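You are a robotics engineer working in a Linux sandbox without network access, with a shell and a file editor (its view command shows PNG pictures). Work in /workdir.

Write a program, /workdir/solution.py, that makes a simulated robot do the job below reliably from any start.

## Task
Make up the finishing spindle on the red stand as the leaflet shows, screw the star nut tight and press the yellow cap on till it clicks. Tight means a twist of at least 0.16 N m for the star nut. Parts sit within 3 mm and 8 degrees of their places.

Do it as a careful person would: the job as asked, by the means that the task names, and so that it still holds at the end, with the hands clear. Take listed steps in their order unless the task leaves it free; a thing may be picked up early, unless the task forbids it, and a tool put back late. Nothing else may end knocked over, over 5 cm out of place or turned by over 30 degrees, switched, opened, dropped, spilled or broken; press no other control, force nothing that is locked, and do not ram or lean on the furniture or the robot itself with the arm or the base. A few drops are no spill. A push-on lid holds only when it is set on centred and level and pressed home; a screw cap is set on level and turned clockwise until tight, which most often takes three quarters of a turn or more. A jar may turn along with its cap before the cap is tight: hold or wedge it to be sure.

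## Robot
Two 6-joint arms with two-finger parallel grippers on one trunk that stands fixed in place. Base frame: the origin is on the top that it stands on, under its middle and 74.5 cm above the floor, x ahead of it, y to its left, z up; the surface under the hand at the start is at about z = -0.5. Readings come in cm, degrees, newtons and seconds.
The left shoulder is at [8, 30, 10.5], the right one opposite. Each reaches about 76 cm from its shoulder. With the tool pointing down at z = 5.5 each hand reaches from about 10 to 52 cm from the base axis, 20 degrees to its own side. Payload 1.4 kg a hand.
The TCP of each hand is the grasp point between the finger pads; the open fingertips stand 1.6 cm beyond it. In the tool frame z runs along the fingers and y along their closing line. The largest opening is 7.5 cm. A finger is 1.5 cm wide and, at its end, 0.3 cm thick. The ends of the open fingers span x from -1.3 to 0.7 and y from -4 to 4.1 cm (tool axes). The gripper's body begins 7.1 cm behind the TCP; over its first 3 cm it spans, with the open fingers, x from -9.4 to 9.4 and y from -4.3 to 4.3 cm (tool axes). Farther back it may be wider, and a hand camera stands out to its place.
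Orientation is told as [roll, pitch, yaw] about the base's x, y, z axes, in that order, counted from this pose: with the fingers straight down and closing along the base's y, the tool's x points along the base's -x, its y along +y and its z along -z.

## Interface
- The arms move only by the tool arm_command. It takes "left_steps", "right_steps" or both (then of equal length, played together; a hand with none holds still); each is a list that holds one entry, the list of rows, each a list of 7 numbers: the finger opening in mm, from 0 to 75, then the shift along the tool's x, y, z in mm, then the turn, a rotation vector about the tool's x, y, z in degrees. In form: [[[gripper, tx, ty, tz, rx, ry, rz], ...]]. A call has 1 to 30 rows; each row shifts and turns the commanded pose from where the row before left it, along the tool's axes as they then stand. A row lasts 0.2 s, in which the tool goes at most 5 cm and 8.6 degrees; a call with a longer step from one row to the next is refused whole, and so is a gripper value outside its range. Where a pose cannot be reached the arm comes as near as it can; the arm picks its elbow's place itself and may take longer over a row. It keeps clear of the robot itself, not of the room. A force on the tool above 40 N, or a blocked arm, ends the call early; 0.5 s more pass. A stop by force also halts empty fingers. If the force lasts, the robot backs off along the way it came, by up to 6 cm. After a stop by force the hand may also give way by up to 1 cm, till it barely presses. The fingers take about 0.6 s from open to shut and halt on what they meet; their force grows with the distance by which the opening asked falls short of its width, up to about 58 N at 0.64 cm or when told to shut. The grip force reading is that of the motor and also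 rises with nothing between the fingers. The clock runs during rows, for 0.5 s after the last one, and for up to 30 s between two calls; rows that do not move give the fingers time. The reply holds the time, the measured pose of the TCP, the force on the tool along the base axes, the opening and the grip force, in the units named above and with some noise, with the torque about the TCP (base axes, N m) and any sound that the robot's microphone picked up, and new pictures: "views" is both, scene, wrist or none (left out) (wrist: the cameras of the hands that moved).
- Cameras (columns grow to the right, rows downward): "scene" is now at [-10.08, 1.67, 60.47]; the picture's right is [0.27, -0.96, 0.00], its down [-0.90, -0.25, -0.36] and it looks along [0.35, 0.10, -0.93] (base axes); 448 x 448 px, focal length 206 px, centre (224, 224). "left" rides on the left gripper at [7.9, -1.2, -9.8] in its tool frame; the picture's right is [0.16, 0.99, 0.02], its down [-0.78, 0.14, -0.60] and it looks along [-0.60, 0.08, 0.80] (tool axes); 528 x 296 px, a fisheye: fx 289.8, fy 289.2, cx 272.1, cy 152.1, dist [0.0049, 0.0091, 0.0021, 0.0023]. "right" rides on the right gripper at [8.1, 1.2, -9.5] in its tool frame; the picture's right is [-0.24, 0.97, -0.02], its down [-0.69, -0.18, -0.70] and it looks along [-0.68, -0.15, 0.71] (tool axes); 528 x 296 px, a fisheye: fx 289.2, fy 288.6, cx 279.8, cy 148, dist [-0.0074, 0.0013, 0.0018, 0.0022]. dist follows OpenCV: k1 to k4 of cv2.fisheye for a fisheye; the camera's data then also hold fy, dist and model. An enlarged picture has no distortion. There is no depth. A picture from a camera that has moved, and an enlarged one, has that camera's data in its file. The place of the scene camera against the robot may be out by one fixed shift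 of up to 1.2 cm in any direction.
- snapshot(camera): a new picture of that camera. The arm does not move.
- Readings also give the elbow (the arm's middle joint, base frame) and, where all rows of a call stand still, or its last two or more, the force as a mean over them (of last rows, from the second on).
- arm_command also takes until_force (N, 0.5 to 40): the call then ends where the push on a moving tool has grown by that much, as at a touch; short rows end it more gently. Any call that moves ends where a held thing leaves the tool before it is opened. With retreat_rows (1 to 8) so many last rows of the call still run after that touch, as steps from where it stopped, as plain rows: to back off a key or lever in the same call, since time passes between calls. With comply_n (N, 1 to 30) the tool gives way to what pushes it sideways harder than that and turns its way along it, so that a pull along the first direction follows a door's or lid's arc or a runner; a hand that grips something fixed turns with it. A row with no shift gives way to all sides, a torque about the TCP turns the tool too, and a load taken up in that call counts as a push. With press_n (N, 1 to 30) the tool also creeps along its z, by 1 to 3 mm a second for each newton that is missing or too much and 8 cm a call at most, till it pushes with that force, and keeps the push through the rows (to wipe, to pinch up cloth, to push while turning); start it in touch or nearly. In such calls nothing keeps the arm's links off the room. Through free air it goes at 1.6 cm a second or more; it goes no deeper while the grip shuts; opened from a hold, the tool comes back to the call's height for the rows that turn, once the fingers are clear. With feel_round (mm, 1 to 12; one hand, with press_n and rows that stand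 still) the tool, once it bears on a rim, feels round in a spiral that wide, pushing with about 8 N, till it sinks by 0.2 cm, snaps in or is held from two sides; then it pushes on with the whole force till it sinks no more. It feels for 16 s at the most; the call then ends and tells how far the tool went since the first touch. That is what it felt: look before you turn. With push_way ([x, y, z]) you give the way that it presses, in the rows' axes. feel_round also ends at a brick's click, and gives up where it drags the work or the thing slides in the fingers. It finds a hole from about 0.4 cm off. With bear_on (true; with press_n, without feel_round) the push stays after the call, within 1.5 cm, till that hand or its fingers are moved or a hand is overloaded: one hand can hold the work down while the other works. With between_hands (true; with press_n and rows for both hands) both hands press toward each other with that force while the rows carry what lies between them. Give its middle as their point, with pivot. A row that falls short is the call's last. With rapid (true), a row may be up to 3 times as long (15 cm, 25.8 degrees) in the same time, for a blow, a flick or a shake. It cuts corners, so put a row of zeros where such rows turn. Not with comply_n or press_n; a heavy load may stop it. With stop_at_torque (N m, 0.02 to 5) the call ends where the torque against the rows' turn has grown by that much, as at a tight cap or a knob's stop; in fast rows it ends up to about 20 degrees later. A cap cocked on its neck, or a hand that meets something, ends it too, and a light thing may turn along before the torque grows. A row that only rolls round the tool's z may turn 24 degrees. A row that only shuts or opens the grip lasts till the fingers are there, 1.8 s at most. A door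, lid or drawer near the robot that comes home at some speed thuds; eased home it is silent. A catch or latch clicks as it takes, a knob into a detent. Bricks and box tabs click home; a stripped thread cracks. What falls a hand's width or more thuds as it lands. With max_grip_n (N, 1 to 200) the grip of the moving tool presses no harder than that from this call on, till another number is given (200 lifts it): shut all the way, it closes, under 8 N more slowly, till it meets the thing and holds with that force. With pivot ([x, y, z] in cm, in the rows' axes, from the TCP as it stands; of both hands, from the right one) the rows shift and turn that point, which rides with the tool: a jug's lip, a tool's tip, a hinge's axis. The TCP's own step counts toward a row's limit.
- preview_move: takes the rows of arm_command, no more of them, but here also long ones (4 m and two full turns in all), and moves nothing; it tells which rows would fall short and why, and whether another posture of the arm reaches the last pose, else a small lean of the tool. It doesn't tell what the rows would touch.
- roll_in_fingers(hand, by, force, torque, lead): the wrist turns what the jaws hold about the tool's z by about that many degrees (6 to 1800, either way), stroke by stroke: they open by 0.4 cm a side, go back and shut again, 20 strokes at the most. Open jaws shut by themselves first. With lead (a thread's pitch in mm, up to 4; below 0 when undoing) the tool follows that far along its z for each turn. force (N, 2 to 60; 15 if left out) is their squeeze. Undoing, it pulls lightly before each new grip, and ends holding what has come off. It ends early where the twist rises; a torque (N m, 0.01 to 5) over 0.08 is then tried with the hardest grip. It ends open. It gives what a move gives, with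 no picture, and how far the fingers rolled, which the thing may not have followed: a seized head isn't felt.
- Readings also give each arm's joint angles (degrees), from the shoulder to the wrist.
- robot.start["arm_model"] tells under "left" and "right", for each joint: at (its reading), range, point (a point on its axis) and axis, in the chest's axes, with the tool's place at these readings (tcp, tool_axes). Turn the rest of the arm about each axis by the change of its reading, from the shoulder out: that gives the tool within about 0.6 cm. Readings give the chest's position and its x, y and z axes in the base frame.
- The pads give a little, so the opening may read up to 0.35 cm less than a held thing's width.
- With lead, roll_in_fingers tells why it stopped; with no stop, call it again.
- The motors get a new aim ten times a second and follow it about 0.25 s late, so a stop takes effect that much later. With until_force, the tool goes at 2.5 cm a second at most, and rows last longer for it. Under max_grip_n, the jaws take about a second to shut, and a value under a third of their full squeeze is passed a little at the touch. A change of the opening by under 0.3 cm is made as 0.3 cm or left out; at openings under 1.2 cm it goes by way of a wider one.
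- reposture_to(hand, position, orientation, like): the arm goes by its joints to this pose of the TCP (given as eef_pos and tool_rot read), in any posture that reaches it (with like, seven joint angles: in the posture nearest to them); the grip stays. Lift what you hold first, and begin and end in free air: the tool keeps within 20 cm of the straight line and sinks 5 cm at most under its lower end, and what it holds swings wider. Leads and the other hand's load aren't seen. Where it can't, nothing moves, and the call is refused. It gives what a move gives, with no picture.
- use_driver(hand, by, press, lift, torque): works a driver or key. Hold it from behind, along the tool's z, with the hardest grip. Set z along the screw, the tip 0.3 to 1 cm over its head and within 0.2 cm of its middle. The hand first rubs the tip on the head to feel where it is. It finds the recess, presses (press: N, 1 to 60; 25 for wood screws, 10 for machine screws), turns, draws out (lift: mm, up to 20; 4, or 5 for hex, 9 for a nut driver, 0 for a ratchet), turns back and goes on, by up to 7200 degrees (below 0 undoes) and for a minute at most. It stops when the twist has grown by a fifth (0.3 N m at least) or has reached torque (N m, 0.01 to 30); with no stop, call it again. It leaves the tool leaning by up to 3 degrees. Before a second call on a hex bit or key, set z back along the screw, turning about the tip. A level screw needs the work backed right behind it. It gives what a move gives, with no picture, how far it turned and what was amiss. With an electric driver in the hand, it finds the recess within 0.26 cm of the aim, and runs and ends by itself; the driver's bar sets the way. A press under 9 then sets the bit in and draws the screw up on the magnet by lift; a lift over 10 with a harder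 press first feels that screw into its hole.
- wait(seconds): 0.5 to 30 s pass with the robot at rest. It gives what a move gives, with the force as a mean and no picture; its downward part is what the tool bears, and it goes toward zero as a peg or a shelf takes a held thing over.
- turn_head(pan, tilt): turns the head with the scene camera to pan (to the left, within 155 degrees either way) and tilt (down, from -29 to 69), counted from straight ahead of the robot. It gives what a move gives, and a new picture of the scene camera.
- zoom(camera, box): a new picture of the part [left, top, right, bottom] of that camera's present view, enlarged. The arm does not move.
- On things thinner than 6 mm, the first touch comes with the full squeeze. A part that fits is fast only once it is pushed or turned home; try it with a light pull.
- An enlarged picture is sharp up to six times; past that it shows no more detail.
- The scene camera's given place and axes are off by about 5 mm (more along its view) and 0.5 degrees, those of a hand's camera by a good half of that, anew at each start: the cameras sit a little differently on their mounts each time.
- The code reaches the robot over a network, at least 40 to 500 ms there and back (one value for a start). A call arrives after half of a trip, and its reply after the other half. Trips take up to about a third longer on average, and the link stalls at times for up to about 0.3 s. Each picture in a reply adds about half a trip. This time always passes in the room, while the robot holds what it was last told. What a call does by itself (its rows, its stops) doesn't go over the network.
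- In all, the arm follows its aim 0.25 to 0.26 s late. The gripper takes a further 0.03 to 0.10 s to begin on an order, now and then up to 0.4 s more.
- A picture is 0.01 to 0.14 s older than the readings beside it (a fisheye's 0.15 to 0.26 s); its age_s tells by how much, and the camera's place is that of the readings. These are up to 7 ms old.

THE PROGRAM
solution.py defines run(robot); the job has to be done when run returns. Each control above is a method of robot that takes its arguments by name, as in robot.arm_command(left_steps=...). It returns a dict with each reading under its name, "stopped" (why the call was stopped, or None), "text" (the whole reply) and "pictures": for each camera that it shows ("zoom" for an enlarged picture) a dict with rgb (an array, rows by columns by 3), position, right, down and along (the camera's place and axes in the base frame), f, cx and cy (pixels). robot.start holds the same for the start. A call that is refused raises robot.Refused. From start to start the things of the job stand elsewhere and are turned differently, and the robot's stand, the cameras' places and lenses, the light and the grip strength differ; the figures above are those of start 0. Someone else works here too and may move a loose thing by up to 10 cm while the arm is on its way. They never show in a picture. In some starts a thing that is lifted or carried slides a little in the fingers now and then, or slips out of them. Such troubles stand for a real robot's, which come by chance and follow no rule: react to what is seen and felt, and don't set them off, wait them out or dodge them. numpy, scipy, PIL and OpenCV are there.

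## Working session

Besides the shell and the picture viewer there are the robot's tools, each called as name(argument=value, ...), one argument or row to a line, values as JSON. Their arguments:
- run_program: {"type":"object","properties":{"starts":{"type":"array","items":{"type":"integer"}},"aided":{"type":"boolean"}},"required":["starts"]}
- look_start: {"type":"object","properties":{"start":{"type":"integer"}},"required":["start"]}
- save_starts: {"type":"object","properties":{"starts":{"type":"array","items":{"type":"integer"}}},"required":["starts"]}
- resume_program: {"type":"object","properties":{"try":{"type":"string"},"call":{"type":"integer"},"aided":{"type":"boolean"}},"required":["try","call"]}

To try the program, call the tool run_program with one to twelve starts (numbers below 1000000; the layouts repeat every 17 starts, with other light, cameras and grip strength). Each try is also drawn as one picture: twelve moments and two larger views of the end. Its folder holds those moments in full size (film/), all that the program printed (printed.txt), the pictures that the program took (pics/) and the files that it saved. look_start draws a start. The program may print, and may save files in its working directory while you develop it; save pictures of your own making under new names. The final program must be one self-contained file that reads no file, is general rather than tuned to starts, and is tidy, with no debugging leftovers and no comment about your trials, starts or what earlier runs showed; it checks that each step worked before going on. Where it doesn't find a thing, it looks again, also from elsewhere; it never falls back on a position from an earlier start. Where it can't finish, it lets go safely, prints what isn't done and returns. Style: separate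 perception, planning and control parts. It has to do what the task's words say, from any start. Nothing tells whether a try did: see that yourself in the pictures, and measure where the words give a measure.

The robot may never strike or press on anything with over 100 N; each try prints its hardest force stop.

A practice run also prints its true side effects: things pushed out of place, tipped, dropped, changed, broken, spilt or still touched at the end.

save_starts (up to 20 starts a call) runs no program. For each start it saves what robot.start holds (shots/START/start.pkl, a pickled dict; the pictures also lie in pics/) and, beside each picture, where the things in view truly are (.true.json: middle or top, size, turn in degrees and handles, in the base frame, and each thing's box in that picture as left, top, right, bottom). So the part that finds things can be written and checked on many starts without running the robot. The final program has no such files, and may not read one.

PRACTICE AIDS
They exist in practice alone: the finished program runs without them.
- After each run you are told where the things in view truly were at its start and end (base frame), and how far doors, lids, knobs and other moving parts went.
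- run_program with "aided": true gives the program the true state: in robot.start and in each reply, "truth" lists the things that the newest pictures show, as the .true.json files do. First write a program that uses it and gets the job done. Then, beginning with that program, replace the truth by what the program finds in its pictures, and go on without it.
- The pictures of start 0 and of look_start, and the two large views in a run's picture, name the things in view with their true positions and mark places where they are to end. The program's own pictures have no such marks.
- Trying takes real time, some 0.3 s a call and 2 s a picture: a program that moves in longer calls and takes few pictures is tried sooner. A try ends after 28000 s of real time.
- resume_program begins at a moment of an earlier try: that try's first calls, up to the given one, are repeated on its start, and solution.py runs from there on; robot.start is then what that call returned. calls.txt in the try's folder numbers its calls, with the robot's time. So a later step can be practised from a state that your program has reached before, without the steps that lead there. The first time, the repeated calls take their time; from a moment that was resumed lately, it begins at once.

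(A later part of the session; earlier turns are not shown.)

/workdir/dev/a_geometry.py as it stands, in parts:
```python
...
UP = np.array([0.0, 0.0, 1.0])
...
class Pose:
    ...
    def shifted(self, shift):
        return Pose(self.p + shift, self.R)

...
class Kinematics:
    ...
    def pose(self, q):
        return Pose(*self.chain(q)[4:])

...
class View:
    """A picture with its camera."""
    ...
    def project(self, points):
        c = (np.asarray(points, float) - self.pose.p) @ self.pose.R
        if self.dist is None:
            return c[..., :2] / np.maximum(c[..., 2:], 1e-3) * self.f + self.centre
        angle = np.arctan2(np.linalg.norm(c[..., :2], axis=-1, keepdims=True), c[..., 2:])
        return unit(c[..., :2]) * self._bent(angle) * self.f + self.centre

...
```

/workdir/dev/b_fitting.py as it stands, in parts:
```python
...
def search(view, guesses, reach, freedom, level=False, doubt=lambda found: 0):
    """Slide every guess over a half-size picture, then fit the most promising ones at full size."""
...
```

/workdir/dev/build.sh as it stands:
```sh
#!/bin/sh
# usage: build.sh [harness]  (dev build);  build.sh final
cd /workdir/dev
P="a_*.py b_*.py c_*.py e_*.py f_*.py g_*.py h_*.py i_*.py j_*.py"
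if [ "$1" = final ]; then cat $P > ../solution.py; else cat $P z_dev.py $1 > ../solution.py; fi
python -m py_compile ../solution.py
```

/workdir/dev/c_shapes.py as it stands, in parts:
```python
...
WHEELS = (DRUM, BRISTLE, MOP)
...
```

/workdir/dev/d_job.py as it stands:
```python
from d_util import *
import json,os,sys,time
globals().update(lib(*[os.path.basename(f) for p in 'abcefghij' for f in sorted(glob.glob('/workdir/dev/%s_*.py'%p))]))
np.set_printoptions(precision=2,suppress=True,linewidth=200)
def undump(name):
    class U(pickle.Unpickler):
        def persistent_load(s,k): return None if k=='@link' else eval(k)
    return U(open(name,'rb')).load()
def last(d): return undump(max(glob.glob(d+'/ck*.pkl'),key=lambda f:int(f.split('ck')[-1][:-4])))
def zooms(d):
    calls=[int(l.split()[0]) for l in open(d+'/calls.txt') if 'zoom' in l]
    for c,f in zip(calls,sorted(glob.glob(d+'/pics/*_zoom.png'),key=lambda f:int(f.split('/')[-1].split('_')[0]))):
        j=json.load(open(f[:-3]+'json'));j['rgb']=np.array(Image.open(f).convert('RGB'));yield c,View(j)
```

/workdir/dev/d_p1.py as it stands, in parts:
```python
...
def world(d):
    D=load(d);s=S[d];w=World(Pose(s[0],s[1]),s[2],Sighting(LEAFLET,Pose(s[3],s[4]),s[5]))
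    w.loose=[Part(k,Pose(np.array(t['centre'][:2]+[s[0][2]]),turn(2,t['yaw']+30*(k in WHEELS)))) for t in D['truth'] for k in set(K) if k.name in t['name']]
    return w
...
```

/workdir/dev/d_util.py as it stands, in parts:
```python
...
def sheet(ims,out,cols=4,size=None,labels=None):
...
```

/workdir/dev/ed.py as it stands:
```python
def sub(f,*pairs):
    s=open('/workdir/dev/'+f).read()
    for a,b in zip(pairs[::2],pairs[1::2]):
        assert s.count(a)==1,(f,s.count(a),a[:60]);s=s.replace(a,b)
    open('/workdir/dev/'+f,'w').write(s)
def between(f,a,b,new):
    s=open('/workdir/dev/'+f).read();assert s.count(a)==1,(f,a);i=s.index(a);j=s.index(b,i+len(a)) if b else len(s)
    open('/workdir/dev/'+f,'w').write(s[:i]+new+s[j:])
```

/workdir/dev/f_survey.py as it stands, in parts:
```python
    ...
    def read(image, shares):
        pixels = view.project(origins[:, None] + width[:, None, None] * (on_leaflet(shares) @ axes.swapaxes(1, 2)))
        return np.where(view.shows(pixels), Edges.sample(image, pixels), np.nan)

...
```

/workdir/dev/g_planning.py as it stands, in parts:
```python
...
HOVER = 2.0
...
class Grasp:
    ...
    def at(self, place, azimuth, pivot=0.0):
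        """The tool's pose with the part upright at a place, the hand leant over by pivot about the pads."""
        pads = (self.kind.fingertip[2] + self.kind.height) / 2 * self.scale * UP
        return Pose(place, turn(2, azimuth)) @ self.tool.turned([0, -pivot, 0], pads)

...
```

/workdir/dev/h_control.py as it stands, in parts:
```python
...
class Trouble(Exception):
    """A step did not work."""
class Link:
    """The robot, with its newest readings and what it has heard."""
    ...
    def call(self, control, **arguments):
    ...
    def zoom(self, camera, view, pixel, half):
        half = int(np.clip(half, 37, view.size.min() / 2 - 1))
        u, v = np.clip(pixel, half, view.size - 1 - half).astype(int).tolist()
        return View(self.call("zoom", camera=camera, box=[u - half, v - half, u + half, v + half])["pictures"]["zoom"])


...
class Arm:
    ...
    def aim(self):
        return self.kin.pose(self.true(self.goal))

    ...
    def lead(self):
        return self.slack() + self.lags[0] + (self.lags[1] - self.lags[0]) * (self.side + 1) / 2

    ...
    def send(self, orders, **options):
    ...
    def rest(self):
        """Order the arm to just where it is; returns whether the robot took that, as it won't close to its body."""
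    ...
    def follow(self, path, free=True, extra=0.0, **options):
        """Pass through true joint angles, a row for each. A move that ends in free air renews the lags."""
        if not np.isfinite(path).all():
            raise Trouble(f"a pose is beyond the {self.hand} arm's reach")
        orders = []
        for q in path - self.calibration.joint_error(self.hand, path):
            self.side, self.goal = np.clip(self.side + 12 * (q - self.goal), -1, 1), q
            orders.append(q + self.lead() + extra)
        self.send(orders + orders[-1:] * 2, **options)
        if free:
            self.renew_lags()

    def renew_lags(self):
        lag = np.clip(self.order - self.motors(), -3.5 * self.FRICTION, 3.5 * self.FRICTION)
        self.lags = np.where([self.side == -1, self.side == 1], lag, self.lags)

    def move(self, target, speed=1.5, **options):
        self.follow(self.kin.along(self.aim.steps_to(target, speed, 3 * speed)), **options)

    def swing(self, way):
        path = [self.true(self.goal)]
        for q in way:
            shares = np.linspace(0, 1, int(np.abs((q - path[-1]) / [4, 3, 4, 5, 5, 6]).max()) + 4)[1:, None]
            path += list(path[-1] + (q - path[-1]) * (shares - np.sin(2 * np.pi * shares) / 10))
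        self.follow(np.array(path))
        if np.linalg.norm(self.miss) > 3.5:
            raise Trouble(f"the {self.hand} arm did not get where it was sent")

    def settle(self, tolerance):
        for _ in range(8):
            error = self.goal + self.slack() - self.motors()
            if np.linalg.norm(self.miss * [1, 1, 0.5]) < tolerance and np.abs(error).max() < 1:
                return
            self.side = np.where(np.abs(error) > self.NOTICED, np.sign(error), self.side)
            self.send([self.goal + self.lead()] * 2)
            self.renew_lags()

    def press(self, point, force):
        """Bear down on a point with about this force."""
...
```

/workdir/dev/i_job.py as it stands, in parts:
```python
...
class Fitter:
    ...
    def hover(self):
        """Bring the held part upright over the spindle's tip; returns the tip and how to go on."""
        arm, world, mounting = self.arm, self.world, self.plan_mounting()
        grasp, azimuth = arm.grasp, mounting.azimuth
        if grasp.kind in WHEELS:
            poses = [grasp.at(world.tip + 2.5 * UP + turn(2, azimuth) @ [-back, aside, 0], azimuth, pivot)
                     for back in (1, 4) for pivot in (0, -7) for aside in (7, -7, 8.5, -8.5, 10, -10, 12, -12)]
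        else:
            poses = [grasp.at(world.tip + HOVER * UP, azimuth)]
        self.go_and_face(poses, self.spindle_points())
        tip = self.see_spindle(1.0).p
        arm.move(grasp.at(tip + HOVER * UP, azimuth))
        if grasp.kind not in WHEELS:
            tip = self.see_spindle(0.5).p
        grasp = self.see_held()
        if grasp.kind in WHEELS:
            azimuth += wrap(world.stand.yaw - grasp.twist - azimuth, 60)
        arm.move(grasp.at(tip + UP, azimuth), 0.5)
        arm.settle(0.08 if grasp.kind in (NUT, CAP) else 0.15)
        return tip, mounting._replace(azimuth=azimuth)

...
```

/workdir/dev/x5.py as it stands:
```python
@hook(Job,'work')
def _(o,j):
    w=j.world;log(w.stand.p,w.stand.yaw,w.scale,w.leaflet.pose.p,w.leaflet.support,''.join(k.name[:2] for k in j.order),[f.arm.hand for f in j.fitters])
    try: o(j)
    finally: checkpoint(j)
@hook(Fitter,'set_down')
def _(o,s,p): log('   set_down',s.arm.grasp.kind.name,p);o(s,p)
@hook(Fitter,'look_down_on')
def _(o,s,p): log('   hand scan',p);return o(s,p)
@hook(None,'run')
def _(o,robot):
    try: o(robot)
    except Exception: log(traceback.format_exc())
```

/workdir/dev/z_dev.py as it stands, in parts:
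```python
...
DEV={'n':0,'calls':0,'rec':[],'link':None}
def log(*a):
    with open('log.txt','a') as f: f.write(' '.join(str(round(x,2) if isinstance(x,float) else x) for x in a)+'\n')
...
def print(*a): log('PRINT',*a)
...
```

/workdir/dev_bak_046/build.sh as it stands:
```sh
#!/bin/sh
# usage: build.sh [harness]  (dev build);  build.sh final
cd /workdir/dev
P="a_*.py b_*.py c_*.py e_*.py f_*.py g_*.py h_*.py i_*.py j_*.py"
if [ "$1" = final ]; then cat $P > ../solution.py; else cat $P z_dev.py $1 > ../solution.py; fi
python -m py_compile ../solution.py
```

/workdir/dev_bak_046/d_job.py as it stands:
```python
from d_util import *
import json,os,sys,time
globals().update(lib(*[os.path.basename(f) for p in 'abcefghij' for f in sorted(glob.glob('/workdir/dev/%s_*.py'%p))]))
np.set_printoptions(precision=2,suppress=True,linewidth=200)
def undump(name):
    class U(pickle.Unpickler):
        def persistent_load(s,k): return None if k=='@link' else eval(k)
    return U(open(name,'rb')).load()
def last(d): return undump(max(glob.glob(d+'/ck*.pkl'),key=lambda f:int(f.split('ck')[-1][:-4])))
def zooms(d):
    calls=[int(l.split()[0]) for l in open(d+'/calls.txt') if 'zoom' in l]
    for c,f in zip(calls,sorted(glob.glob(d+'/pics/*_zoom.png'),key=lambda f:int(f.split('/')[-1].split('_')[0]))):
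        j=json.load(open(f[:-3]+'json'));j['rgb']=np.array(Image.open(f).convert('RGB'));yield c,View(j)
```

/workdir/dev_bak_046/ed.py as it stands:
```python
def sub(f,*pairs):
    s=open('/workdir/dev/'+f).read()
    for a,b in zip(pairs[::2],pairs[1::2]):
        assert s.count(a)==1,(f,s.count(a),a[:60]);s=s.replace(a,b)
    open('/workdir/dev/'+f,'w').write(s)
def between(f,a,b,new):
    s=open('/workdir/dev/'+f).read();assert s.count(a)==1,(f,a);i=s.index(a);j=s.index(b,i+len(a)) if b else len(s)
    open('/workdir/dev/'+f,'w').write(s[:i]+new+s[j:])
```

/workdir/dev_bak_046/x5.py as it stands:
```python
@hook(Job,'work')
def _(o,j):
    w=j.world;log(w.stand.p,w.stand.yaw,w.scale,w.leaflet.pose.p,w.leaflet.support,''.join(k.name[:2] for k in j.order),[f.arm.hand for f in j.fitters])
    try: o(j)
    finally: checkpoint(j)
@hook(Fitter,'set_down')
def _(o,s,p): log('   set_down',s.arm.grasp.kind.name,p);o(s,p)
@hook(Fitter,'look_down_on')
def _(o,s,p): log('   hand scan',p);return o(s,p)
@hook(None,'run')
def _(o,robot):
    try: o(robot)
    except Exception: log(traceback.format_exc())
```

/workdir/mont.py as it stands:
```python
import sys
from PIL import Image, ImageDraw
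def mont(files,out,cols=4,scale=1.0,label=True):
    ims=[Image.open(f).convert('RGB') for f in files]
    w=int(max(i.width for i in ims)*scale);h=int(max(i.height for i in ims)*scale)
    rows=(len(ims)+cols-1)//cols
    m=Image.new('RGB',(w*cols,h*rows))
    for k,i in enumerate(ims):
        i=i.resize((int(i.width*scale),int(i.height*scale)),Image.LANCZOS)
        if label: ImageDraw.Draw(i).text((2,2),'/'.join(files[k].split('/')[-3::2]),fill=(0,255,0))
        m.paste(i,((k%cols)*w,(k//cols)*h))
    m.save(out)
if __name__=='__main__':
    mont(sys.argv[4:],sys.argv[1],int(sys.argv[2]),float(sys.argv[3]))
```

View /workdir/runs/049_start510/film.png

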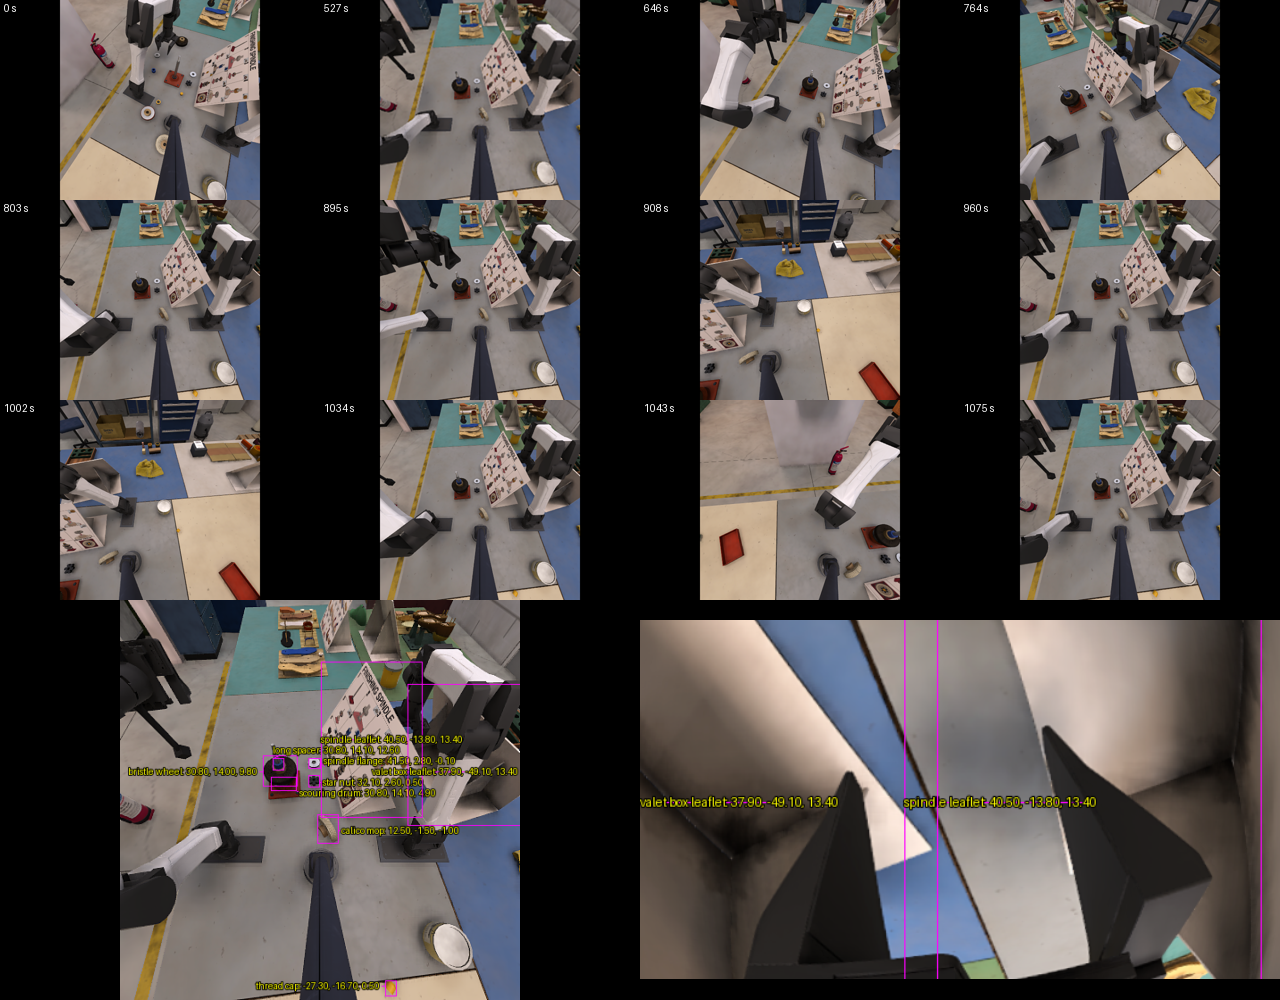

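View /workdir/runs/049_start512/film.png

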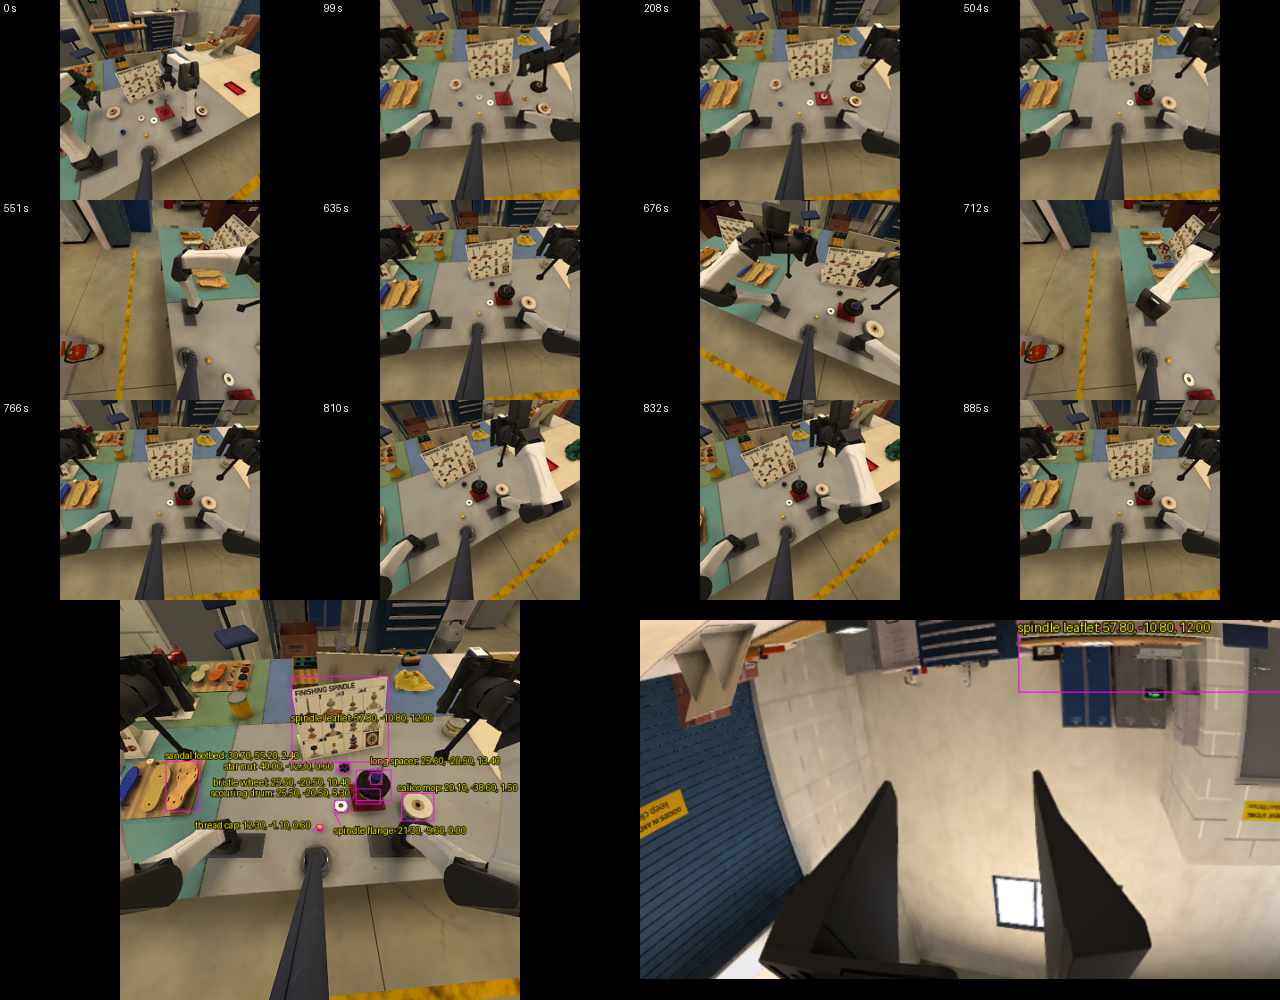

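```bash
cd /workdir/dev && cat > d_t15.py <<'E'
from d_job import *
d,a,b,n=sys.argv[1],*map(int,sys.argv[2:5]);ims=[]
for c,v in zooms(d):
    if a<=c<=b:
        im=cv2.resize(v.rgb,(260,260),interpolation=cv2.INTER_AREA);cv2.putText(im,str(c),(3,14),0,.5,(0,255,0),1);ims.append(im)
sheet(ims[:n],sys.argv[5],6)
E
python - <<'E'
import itertools
for s in (510,512):
    L=[l.split() for l in open('/workdir/runs/049_start%d/calls.txt'%s)]
    print(s,''.join(('[%s]'%l[0] if int(l[0])%20==0 else '')+l[3][0] for l in L[200:470]))
E
```

```text
510 zazaaaazpprazazaaaa[220]azaaaaaaarazzpapraza[240]zaaaazpprazazzaazaaa[260]aaaraztzpapraaazazaa[280]aazppraazararatzzpra[300]azraazzzzzztztztzztz[320]zratzzzzzztztztzztzz[340]ratzzzzzztztztzztzzp[360]razraprazratzzpraazr[380]aazzzzzztztztzztzzra[400]tzzzzzztztztzztzzrat[420]zzzzzztztztzztzzpraz[440]raprazratzzpraazraaz[460]zzzzztztztz
512 ppprazazzaaazaaaaaa[220]aarazzpaprazazaaaazp[240]prazazaaazaaaaaaaara[260]zzpapraazazaaaaaaaaz[280]pprazazzaazaaaaaaraz[300]zpaprazazaaaaaaaazpp[320]raazazaaaaaaaaaazaaa[340]aaarazzprazrazzzzzzz[360]tztzztzztzzzraratzzz[380]zzzztztzztzztzzzrara[400]tzzzzzzztztzztzztzzp[420]razraraprazrapraazra[440]atzzprazrazzzzzzztzt[460]zztzztzzzra
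```

```bash
cd /workdir/dev && python d_t15.py ../runs/049_start512 302 358 12 m1.png; python d_t15.py ../runs/049_start510 268 308 12 m2.png
```

```text
(no output)
```

View /workdir/pics/m1.png

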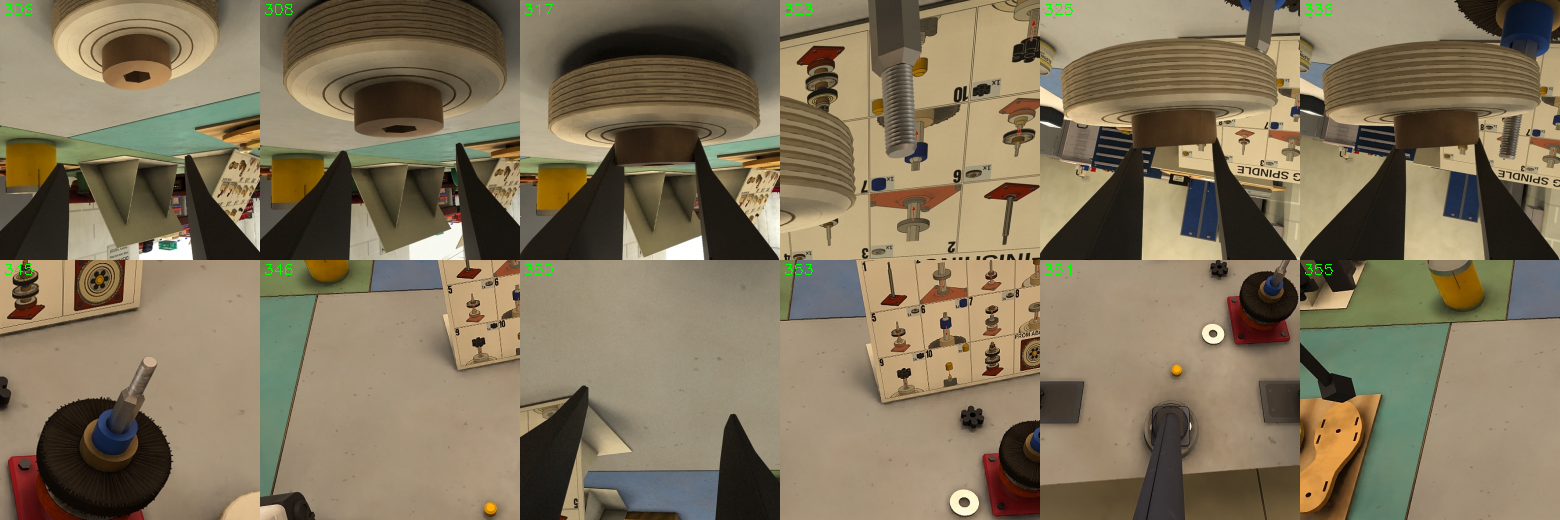

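View /workdir/pics/m2.png

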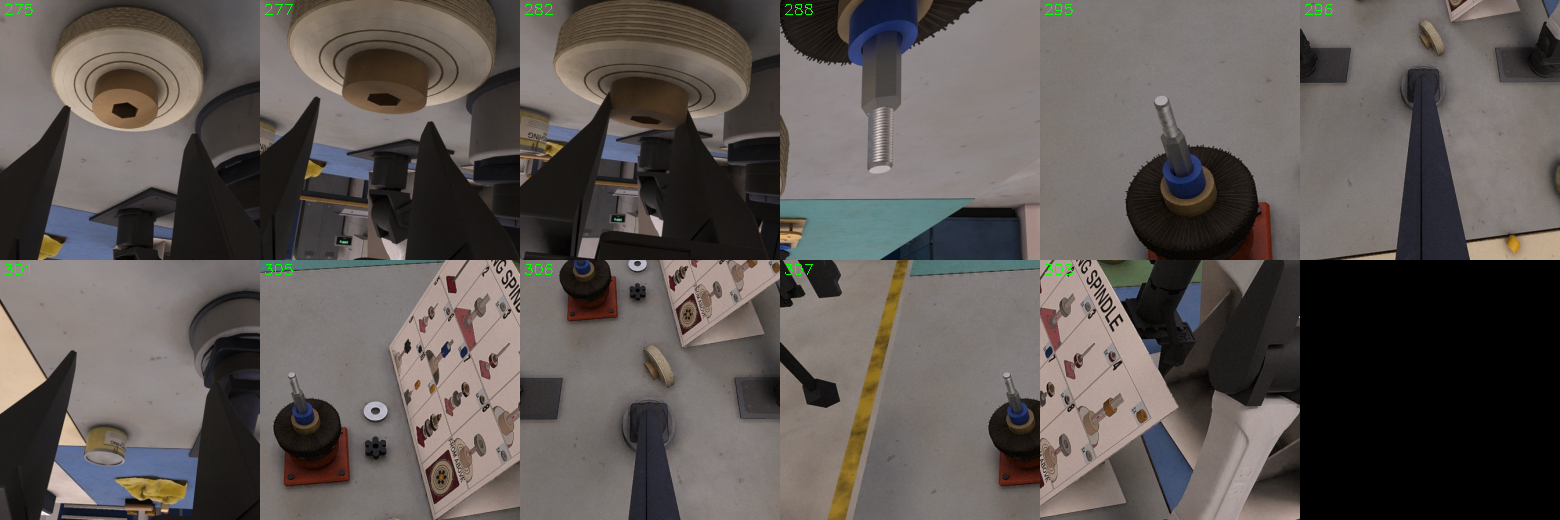

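```bash
cd /workdir/dev && python - <<'E'
from d_job import *
for c,v in zooms('../runs/049_start512'):
    if c in (317,323,325,336): print(c,v.pose.p,v.pose.R[:,2],v.pose.R[:,0])
E
sed -n 318,346p ../runs/049_start512/calls.txt | tr '\n' ';'; ./build.sh x5.py
```

```text
317 [30.88  8.77  6.72] [ 0.51  0.86 -0.08] [-0.86  0.51  0.02]
323 [  7.76 -28.63  29.87] [ 1.   -0.05 -0.03] [ 0.05  1.   -0.  ]
325 [  9.63 -22.81  29.68] [ 0.99 -0.04 -0.11] [ 0.03  0.99 -0.15]
336 [  8.9  -23.09  24.46] [ 1.   -0.03 -0.02] [ 0.03  0.99 -0.15]
318 463.3 s preview_move;319 463.8 s preview_move;320 464.6 s reposture_to;321 471.6 s arm_command;322 473.6 s arm_command;323 473.7 s zoom;324 476.2 s arm_command;325 476.4 s zoom;326 478.9 s arm_command;327 479.9 s arm_command;328 480.9 s arm_command;329 481.9 s arm_command;330 482.9 s arm_command;331 483.9 s arm_command;332 484.9 s arm_command;333 485.9 s arm_command;334 486.9 s arm_command;335 488.7 s arm_command;336 488.8 s zoom;337 491.4 s arm_command;338 492.6 s arm_command;339 494.2 s arm_command;340 495.2 s arm_command;341 496.4 s arm_command;342 498.6 s arm_command;343 499.4 s reposture_to;344 504.2 s arm_command;345 504.3 s zoom;346 504.7 s zoom;
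```

run_program(
  starts=[512,514],
)

```text
start 512: the program ran to its end; ended at 1125 s after 671 calls; force stops 0; side effects: none; picture: runs/050_start512/film.png
truly, at the start (base frame, cm): spindle flange middle [26.8, -0.7, 0.0], turned -159.0 degrees; scouring drum middle [15.8, -49.9, 1.5], turned 103.0 degrees; short spacer middle [25.2, -38.6, 0.3], turned -122.0 degrees; bristle wheel middle [36.8, -52.1, 1.5], turned 141.0 degrees; long spacer middle [20.0, 14.1, 0.7], turned -60.0 degrees; calico mop middle [39.0, 19.8, 1.5], turned -144.0 degrees; spindle flange middle [21.3, -9.6, 0.0], turned 117.0 degrees; star nut middle [40.0, -12.3, 0.6], turned 67.0 degrees; thread cap middle [12.3, -1.1, 0.6], turned 93.0 degrees; spindle leaflet middle [57.8, -10.8, 12.0], turned -76.0 degrees; sandal footbed middle [30.7, 55.2, 2.4], turned 5.0 degrees; jute platform middle [29.7, 66.2, 1.5], turned 5.0 degrees; parts board middle [30.9, 66.3, 1.3], turned -85.0 degrees; sole cement tin middle [77.8, 40.7, 4.8], turned 152.0 degrees
truly, at the end (base frame, cm): scouring drum middle [25.5, -20.5, 5.3], turned -146.0 degrees; bristle wheel middle [25.5, -20.5, 10.4], turned 154.0 degrees; calico mop middle [25.5, -20.5, 16.4], turned 155.0 degrees; spindle flange middle [25.6, -20.6, 18.7], turned 170.0 degrees; star nut middle [25.5, -20.5, 20.1], turned 129.0 degrees; thread cap middle [25.5, -20.5, 22.4], turned 26.0 degrees; sandal footbed middle [30.7, 55.2, 2.4], turned 5.0 degrees; spindle leaflet middle [57.8, -10.8, 12.0], turned -76.0 degrees

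start 514: the program ran to its end; ended at 1250 s after 662 calls; force stops 0; side effects: none; picture: runs/050_start514/film.png
truly, at the start (base frame, cm): spindle flange middle [38.4, -10.2, 0.3], turned -120.0 degrees; scouring drum middle [36.6, -48.5, 1.8], turned -94.0 degrees; short spacer middle [12.4, -50.5, 0.6], turned 146.0 degrees; bristle wheel middle [27.9, 17.7, 1.8], turned 1.0 degrees; long spacer middle [36.4, -17.9, 1.0], turned 82.0 degrees; calico mop middle [16.8, -62.5, 1.8], turned 35.0 degrees; spindle flange middle [35.8, -34.6, 0.3], turned -179.0 degrees; star nut middle [15.2, 7.6, 0.9], turned -66.0 degrees; thread cap middle [27.2, -1.5, 0.9], turned -46.0 degrees; spindle leaflet middle [56.1, -16.3, 14.2], turned -91.0 degrees; sandal footbed middle [39.2, 56.0, 2.8], turned -2.0 degrees; jute platform middle [39.7, 67.8, 1.9], turned -2.0 degrees; parts board middle [40.9, 67.7, 1.7], turned -92.0 degrees; burnishing wax tin middle [65.2, -63.1, 2.7], turned -122.0 degrees
truly, at the end (base frame, cm): spindle flange middle [26.0, -20.2, 18.6], turned -82.0 degrees; scouring drum middle [26.0, -20.2, 5.5], turned -32.0 degrees; bristle wheel middle [26.0, -20.2, 10.5], turned -92.0 degrees; calico mop middle [26.0, -20.2, 16.4], turned 86.0 degrees; star nut middle [26.0, -20.2, 20.1], turned -96.0 degrees; thread cap middle [26.0, -20.2, 22.3], turned -57.0 degrees; spindle leaflet middle [56.1, -16.3, 14.2], turned -91.0 degrees; sandal footbed middle [39.2, 56.0, 2.8], turned -2.0 degrees
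```

```bash
cd /workdir && python ls.py runs/050_*; cat > dev/x12.py <<'E'
def run(robot):
    link=Link(robot);DEV['link']=link;log(robot.start['text'])
    r=link.call('turn_head',pan=-70.,tilt=45.);v=View(r['pictures']['scene'])
    link.zoom('scene',v,v.project(np.array([12,-25,30.])),130)
    link.call('snapshot',camera='left')
E
dev/build.sh x12.py
```

```text
#512 |fla109 R17 h0.3 |sco174 R18 h0.0 |sho227 R13 [the short spacer is not where it was seen.] hNone R10 p3 h0.1 |bri298 R11 h0.4 |lon350 R4 h0.2 |cal401 R7 (288 thud stopped) [SLIP] hNone R8 h0.2 |fla489 p1 R12 h0.0 |sta542 R5 h1.5 T0.07 T0.7 h0.2 |thr1042 R6 h0.6 (664 snap) h0.5 DONE
#514 mvR0 set_down |fla172 R14 h0.3 |sco240 R16 h0.0 |sho313 R10 h0.0 |bri378 R15 h0.3 |lon452 R4 h0.2 |cal512 R12 h0.1 |fla575 R3 h0.0 |sta632 R3 [the star nut is not where it was seen.] hNone R2 h1.2 T0.01 T0.71 h0.2 |thr1149 R4 h0.9 (655 snap) h0.7 DONE
```

resume_program(
  try="049_start512",
  call=324,
)

```text
start 512: the program ran to its end; ended at 479 s after 3 calls; force stops 0; side effects: spindle mop is still touched; picture: runs/051_start512/film.png
truly, at the start (base frame, cm): spindle flange middle [26.8, -0.7, 0.0], turned -159.0 degrees; scouring drum middle [15.8, -49.9, 1.5], turned 103.0 degrees; short spacer middle [25.2, -38.6, 0.3], turned -122.0 degrees; bristle wheel middle [36.8, -52.1, 1.5], turned 141.0 degrees; long spacer middle [20.0, 14.1, 0.7], turned -60.0 degrees; calico mop middle [39.0, 19.8, 1.5], turned -144.0 degrees; spindle flange middle [21.3, -9.6, 0.0], turned 117.0 degrees; star nut middle [40.0, -12.3, 0.6], turned 67.0 degrees; thread cap middle [12.3, -1.1, 0.6], turned 93.0 degrees; spindle leaflet middle [57.8, -10.8, 12.0], turned -76.0 degrees;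 sandal footbed middle [30.7, 55.2, 2.4], turned 5.0 degrees; jute platform middle [29.7, 66.2, 1.5], turned 5.0 degrees; parts board middle [30.9, 66.3, 1.3], turned -85.0 degrees; sole cement tin middle [77.8, 40.7, 4.8], turned 152.0 degrees
truly, at the end (base frame, cm): scouring drum middle [25.5, -20.5, 5.3], turned -146.0 degrees; bristle wheel middle [25.6, -20.5, 10.4], turned 156.0 degrees; long spacer middle [25.5, -20.6, 13.4], turned -116.0 degrees; calico mop middle [22.7, -25.1, 25.1], turned 153.0 degrees; spindle flange middle [21.3, -9.6, 0.0], turned 117.0 degrees; star nut middle [40.0, -12.3, 0.6], turned 67.0 degrees; thread cap middle [12.3, -1.1, 0.6], turned 93.0 degrees; sandal footbed middle [30.7, 55.2, 2.4], turned 5.0 degrees; spindle leaflet middle [57.8, -10.8, 12.0], turned -76.0 degrees
```

resume_program(
  try="049_start512",
  call=322,
)

```text
start 512: the program ran to its end; ended at 476 s after 3 calls; force stops 0; side effects: spindle mop is still touched; picture: runs/052_start512/film.png
truly, at the start (base frame, cm): spindle flange middle [26.8, -0.7, 0.0], turned -159.0 degrees; scouring drum middle [15.8, -49.9, 1.5], turned 103.0 degrees; short spacer middle [25.2, -38.6, 0.3], turned -122.0 degrees; bristle wheel middle [36.8, -52.1, 1.5], turned 141.0 degrees; long spacer middle [20.0, 14.1, 0.7], turned -60.0 degrees; calico mop middle [39.0, 19.8, 1.5], turned -144.0 degrees; spindle flange middle [21.3, -9.6, 0.0], turned 117.0 degrees; star nut middle [40.0, -12.3, 0.6], turned 67.0 degrees; thread cap middle [12.3, -1.1, 0.6], turned 93.0 degrees; spindle leaflet middle [57.8, -10.8, 12.0], turned -76.0 degrees; sandal footbed middle [30.7, 55.2, 2.4], turned 5.0 degrees; jute platform middle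 [29.7, 66.2, 1.5], turned 5.0 degrees; parts board middle [30.9, 66.3, 1.3], turned -85.0 degrees; sole cement tin middle [77.8, 40.7, 4.8], turned 152.0 degrees
truly, at the end (base frame, cm): scouring drum middle [25.5, -20.5, 5.3], turned -146.0 degrees; bristle wheel middle [25.6, -20.5, 10.4], turned 156.0 degrees; long spacer middle [25.5, -20.6, 13.4], turned -116.0 degrees; calico mop middle [21.2, -29.7, 26.0], turned 153.0 degrees; spindle flange middle [21.3, -9.6, 0.0], turned 117.0 degrees; star nut middle [40.0, -12.3, 0.6], turned 67.0 degrees; thread cap middle [12.3, -1.1, 0.6], turned 93.0 degrees; sandal footbed middle [30.7, 55.2, 2.4], turned 5.0 degrees
```

```bash
cd /workdir && grep -v "^left\|^chest\|^head" runs/051_start512/log.txt | cut -c1-200| head -14;  grep "^right" runs/052_start512/log.txt | cut -c1-200 | head; python mont.py pics/m1.png 2 1 $(ls runs/052_start512/pics/*zoom.png | tail -1) $(ls runs/051_start512/pics/*zoom.png | tail -1)
```

```text
clock: 476.2
right_eef_pos: [22.42, -23.93, 28.74]
right_tool_rot: [-15.4, -42.1, 15.8]
right_contact_force: [-5.0, -11.0, -0.7]
right_mean force: [-6.03, -12.52, -1.08]
right_moment: [-0.14, 0.24, 0.19]
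right_grip_width: 4.18
right_finger_force: 40.5
right_joint angles: [45.8, -30.1, 0.0, 92.7, 86.6, 123.6, 26.5]
right_elbow: [-1.82, -38.08, 33.3]
right joints allow a turn about the tool's z of: [90.0, -170.0]
right_eef_pos: [20.57, -29.9, 29.77]
right_tool_rot: [-5.1, -48.2, 7.5]
right_contact_force: [1.0, -0.3, 3.6]
right_mean force: [0.7, 0.13, 3.58]
right_moment: [0.07, -0.12, 0.05]
right_grip_width: 4.18
right_finger_force: 40.5
right_joint angles: [3.6, -44.2, 0.0, 97.1, 78.7, 92.2, -2.6]
right_elbow: [-10.42, -30.98, 29.4]
right joints allow a turn about the tool's z of: [70.0, -60.0]
```

View /workdir/pics/m1.png

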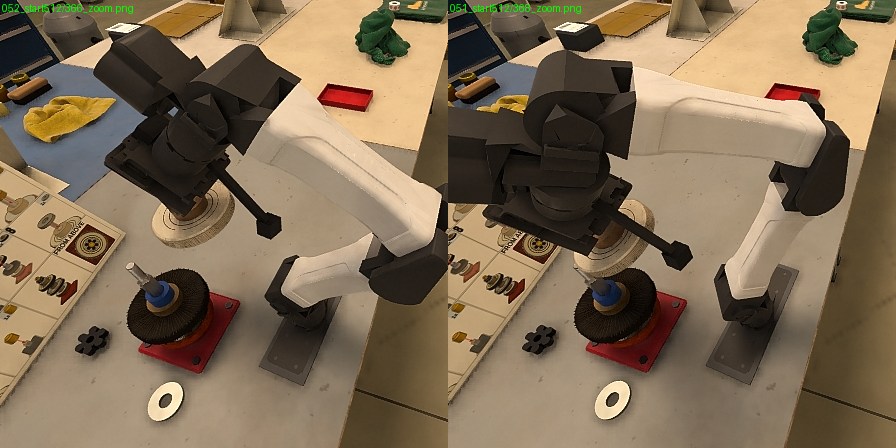

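```bash
cd /workdir && python - <<'E'
import glob,re,numpy as np
np.set_printoptions(precision=2,suppress=True,linewidth=200)
S=[];H=[];W=[];G=[]
def vec(l,k): return np.array(re.search(k+r' ?\[([^\]]*)\]',l)[1].split(),float)
for f in sorted(glob.glob('runs/04[68]_*/log.txt')+glob.glob('runs/050_*/log.txt')+glob.glob('runs/037_*/log.txt')):
    L=[l for l in open(f).read().split('\n') if not l.lstrip().startswith(('<','cal'))];cur=None
    for i,l in enumerate(L):
        if l.startswith('====='): cur=l.split()[1]
        if ' settle #' in l: m=vec(l,'miss');S.append((np.linalg.norm(m*[1,1,.5]),f[5:17],l.split()[2],cur,m))
        if l.startswith('    held') and ' settle #' in ''.join(L[i+1:i+3]):
            j=max(k for k in range(i) if ' swing #' in L[k]);k=max(k for k in range(j) if L[k].startswith('    held'));mv=max(k for k in range(i) if ' move #' in L[k])
            W.append((cur in('scouring','bristle','calico'),vec(L[j],'miss')[2],vec(L[mv],'miss')[2],vec(l,'tip')[2]-vec(L[k],'tip')[2],float(l.split()[2])-float(L[k].split()[2]),vec(L[k],'tip')[2],vec(L[k],'tip')[0]))
S.sort(key=lambda s:-s[0]);print(len(S));[print(*s[1:]) for s in S[:6]]
W=np.array(W)
for w in (1,0):
    a=W[W[:,0]==w];print(w,len(a))
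    for n,c in zip(['swing z','move z','slid','tilt ch','tip z','tip x'],a.T[1:]): print('  ',n,np.percentile(c,[0,2,10,50,90,98,100]))
E
```

```text
718
046_start415 #125 flange [ 0.07 -0.02  0.68]
037_start115 #263 bristle [-0.01 -0.25  0.44]
048_start409 #132 scouring [ 0.17 -0.18  0.28]
037_start203 #220 bristle [-0.03  0.04 -0.55]
048_start409 #667 star [-0.23 -0.06  0.26]
048_start411 #579 star [ 0.15 -0.15 -0.06]
1 98
   swing z [-0.81 -0.59 -0.31  0.18  0.55  0.93  1.01]
   move z [-1.77 -1.59 -0.7  -0.24  0.07  0.25  0.47]
   slid [-0.03 -0.02 -0.01  0.    0.3   0.6   0.6 ]
   tilt ch [-0.6  -0.6  -0.5  -0.1   1.33  3.02  5.1 ]
   tip z [2.15 2.16 2.21 2.35 2.51 2.66 2.72]
   tip x [-0.54 -0.4  -0.27 -0.14  0.01  0.06  0.16]
0 186
   swing z [-0.92 -0.6  -0.36  0.03  0.39  0.63  0.74]
   move z [-0.75 -0.67 -0.42 -0.06  0.26  0.45  0.89]
   slid [-0.03 -0.01 -0.    0.    0.04  0.33  0.64]
   tilt ch [-4.4  -3.05 -0.1   0.    0.1   3.05  9.9 ]
   tip z [-1.33  0.02  0.08  0.21  0.59  0.84  1.42]
   tip x [-1.87 -0.66 -0.3  -0.11  0.08  0.39  1.15]
```

```bash
cd /workdir && python - <<'E'
import sys;sys.path.insert(0,'/workdir/dev')
from ed import *
sub('i_job.py','''            poses = [grasp.at(world.tip + HOVER * UP, azimuth)]
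''','''            poses = [grasp.at(world.tip + height * UP, azimuth) for height in (HOVER + 0.7, HOVER)]
''','''        arm.move(grasp.at(tip + HOVER * UP, azimuth))
        if grasp.kind not in WHEELS:
''','''        if grasp.kind in WHEELS:
            arm.move(arm.aim.shifted(1.5 * UP))
            arm.move(grasp.at(tip + 2 * HOVER * UP, azimuth))
        else:
            arm.move(grasp.at(tip + HOVER * UP, azimuth))
''')
sub('h_control.py','''            self.send([self.goal + self.lead()] * 2)
            self.renew_lags()
''','''            self.send([self.goal + self.lead()] * 2)
            self.renew_lags()
        self.check_arrival(1.2)
''','''        if np.linalg.norm(self.miss) > 3.5:
            raise Trouble(f"the {self.hand} arm did not get where it was sent")
''','''
    def check_arrival(self, tolerance):
        if np.linalg.norm(self.miss) > tolerance:
            self.rest()
            raise Trouble(f"the {self.hand} arm did not get where it was sent")
''','''        if free:
            self.renew_lags()
''','''        if free:
            self.check_arrival(3.5)
            self.renew_lags()
''')
E
python - <<'E'
import glob,re,numpy as np
S=[]
def vec(l,k): return np.array(re.search(k+r' ?\[([^\]]*)\]',l)[1].split(),float)
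for f in sorted(glob.glob('/workdir/runs/04[68]_*/log.txt')+glob.glob('/workdir/runs/050_*/log.txt')):
    L=[l for l in open(f).read().split('\n') if not l.lstrip().startswith(('<','cal','sight'))];cur=None
    for i,l in enumerate(L):
        if l.startswith('====='): cur=l.split()[1]
        if ' move #' in l or ' swing #' in l: m=vec(l,'miss');S.append((np.linalg.norm(m[:2]),np.linalg.norm(m),f[14:26],*l.split()[1:3],cur,m,[x.split()[1] for x in L[i-2:i+3] if x]))
for k in (0,1):
    S.sort(key=lambda s:-s[k]);[print(*s[2:]) for s in S[:8]];print()
E
```

```text
048_start411 move #84 flange [-1.   -0.93 -1.47] ['move', 'grip', 'move', 'tilt', 'swing']
046_start419 swing #45 None [ 0.68 -0.87 -1.01] ['swing', 'swing', 'swing', 'swing', 'swing']
046_start411 swing #105 flange [-0.86  0.52 -0.59] ['move', 'tilt', 'swing', 'move', 'tilt']
046_start412 move #77 None [0.94 0.35 0.85] ['grip', 'swing', 'move', 'move', 'settle']
048_start409 swing #55 None [ 0.71 -0.66 -0.04] ['swing', 'swing', 'swing', 'swing', 'swing']
050_start514 swing #233 bristle [-0.92 -0.17  0.54] ['move', 'tilt', 'swing', 'move', 'tilt']
048_start413 move #366 star [-0.9  -0.08 -1.23] ['move', 'grip', 'move', 'tilt', 'grip']
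048_start413 swing #496 star [-0.88 -0.16  0.29] ['Setback:', 'grip', 'swing', 'star', 'scan']

048_start415 move #269 long [0.05 0.2  2.45] ['move', 'tilt', 'move', 'move', 'move']
046_start419 move #411 star [ 0.04 -0.2   2.45] ['move', 'settle', 'move', 'move', 'move']
048_start415 move #270 long [0.1  0.12 2.43] ['tilt', 'move', 'move', 'move', 'move']
046_start412 move #231 bristle [-0.42 -0.64 -2.31] ['move', 'grip', 'move', 'tilt', 'swing']
046_start419 move #421 star [-0.06 -0.18  2.42] ['move', 'move', 'move', 'move', 'move']
046_start419 move #417 star [-0.   -0.27  2.4 ] ['move', 'move', 'move', 'move', 'move']
046_start419 move #415 star [-0.   -0.22  2.4 ] ['move', 'move', 'move', 'move', 'move']
046_start419 move #413 star [ 0.02 -0.22  2.38] ['move', 'move', 'move', 'move', 'move']
```

```bash
cd /workdir && dev/build.sh x5.py
```

```text
(no output)
```

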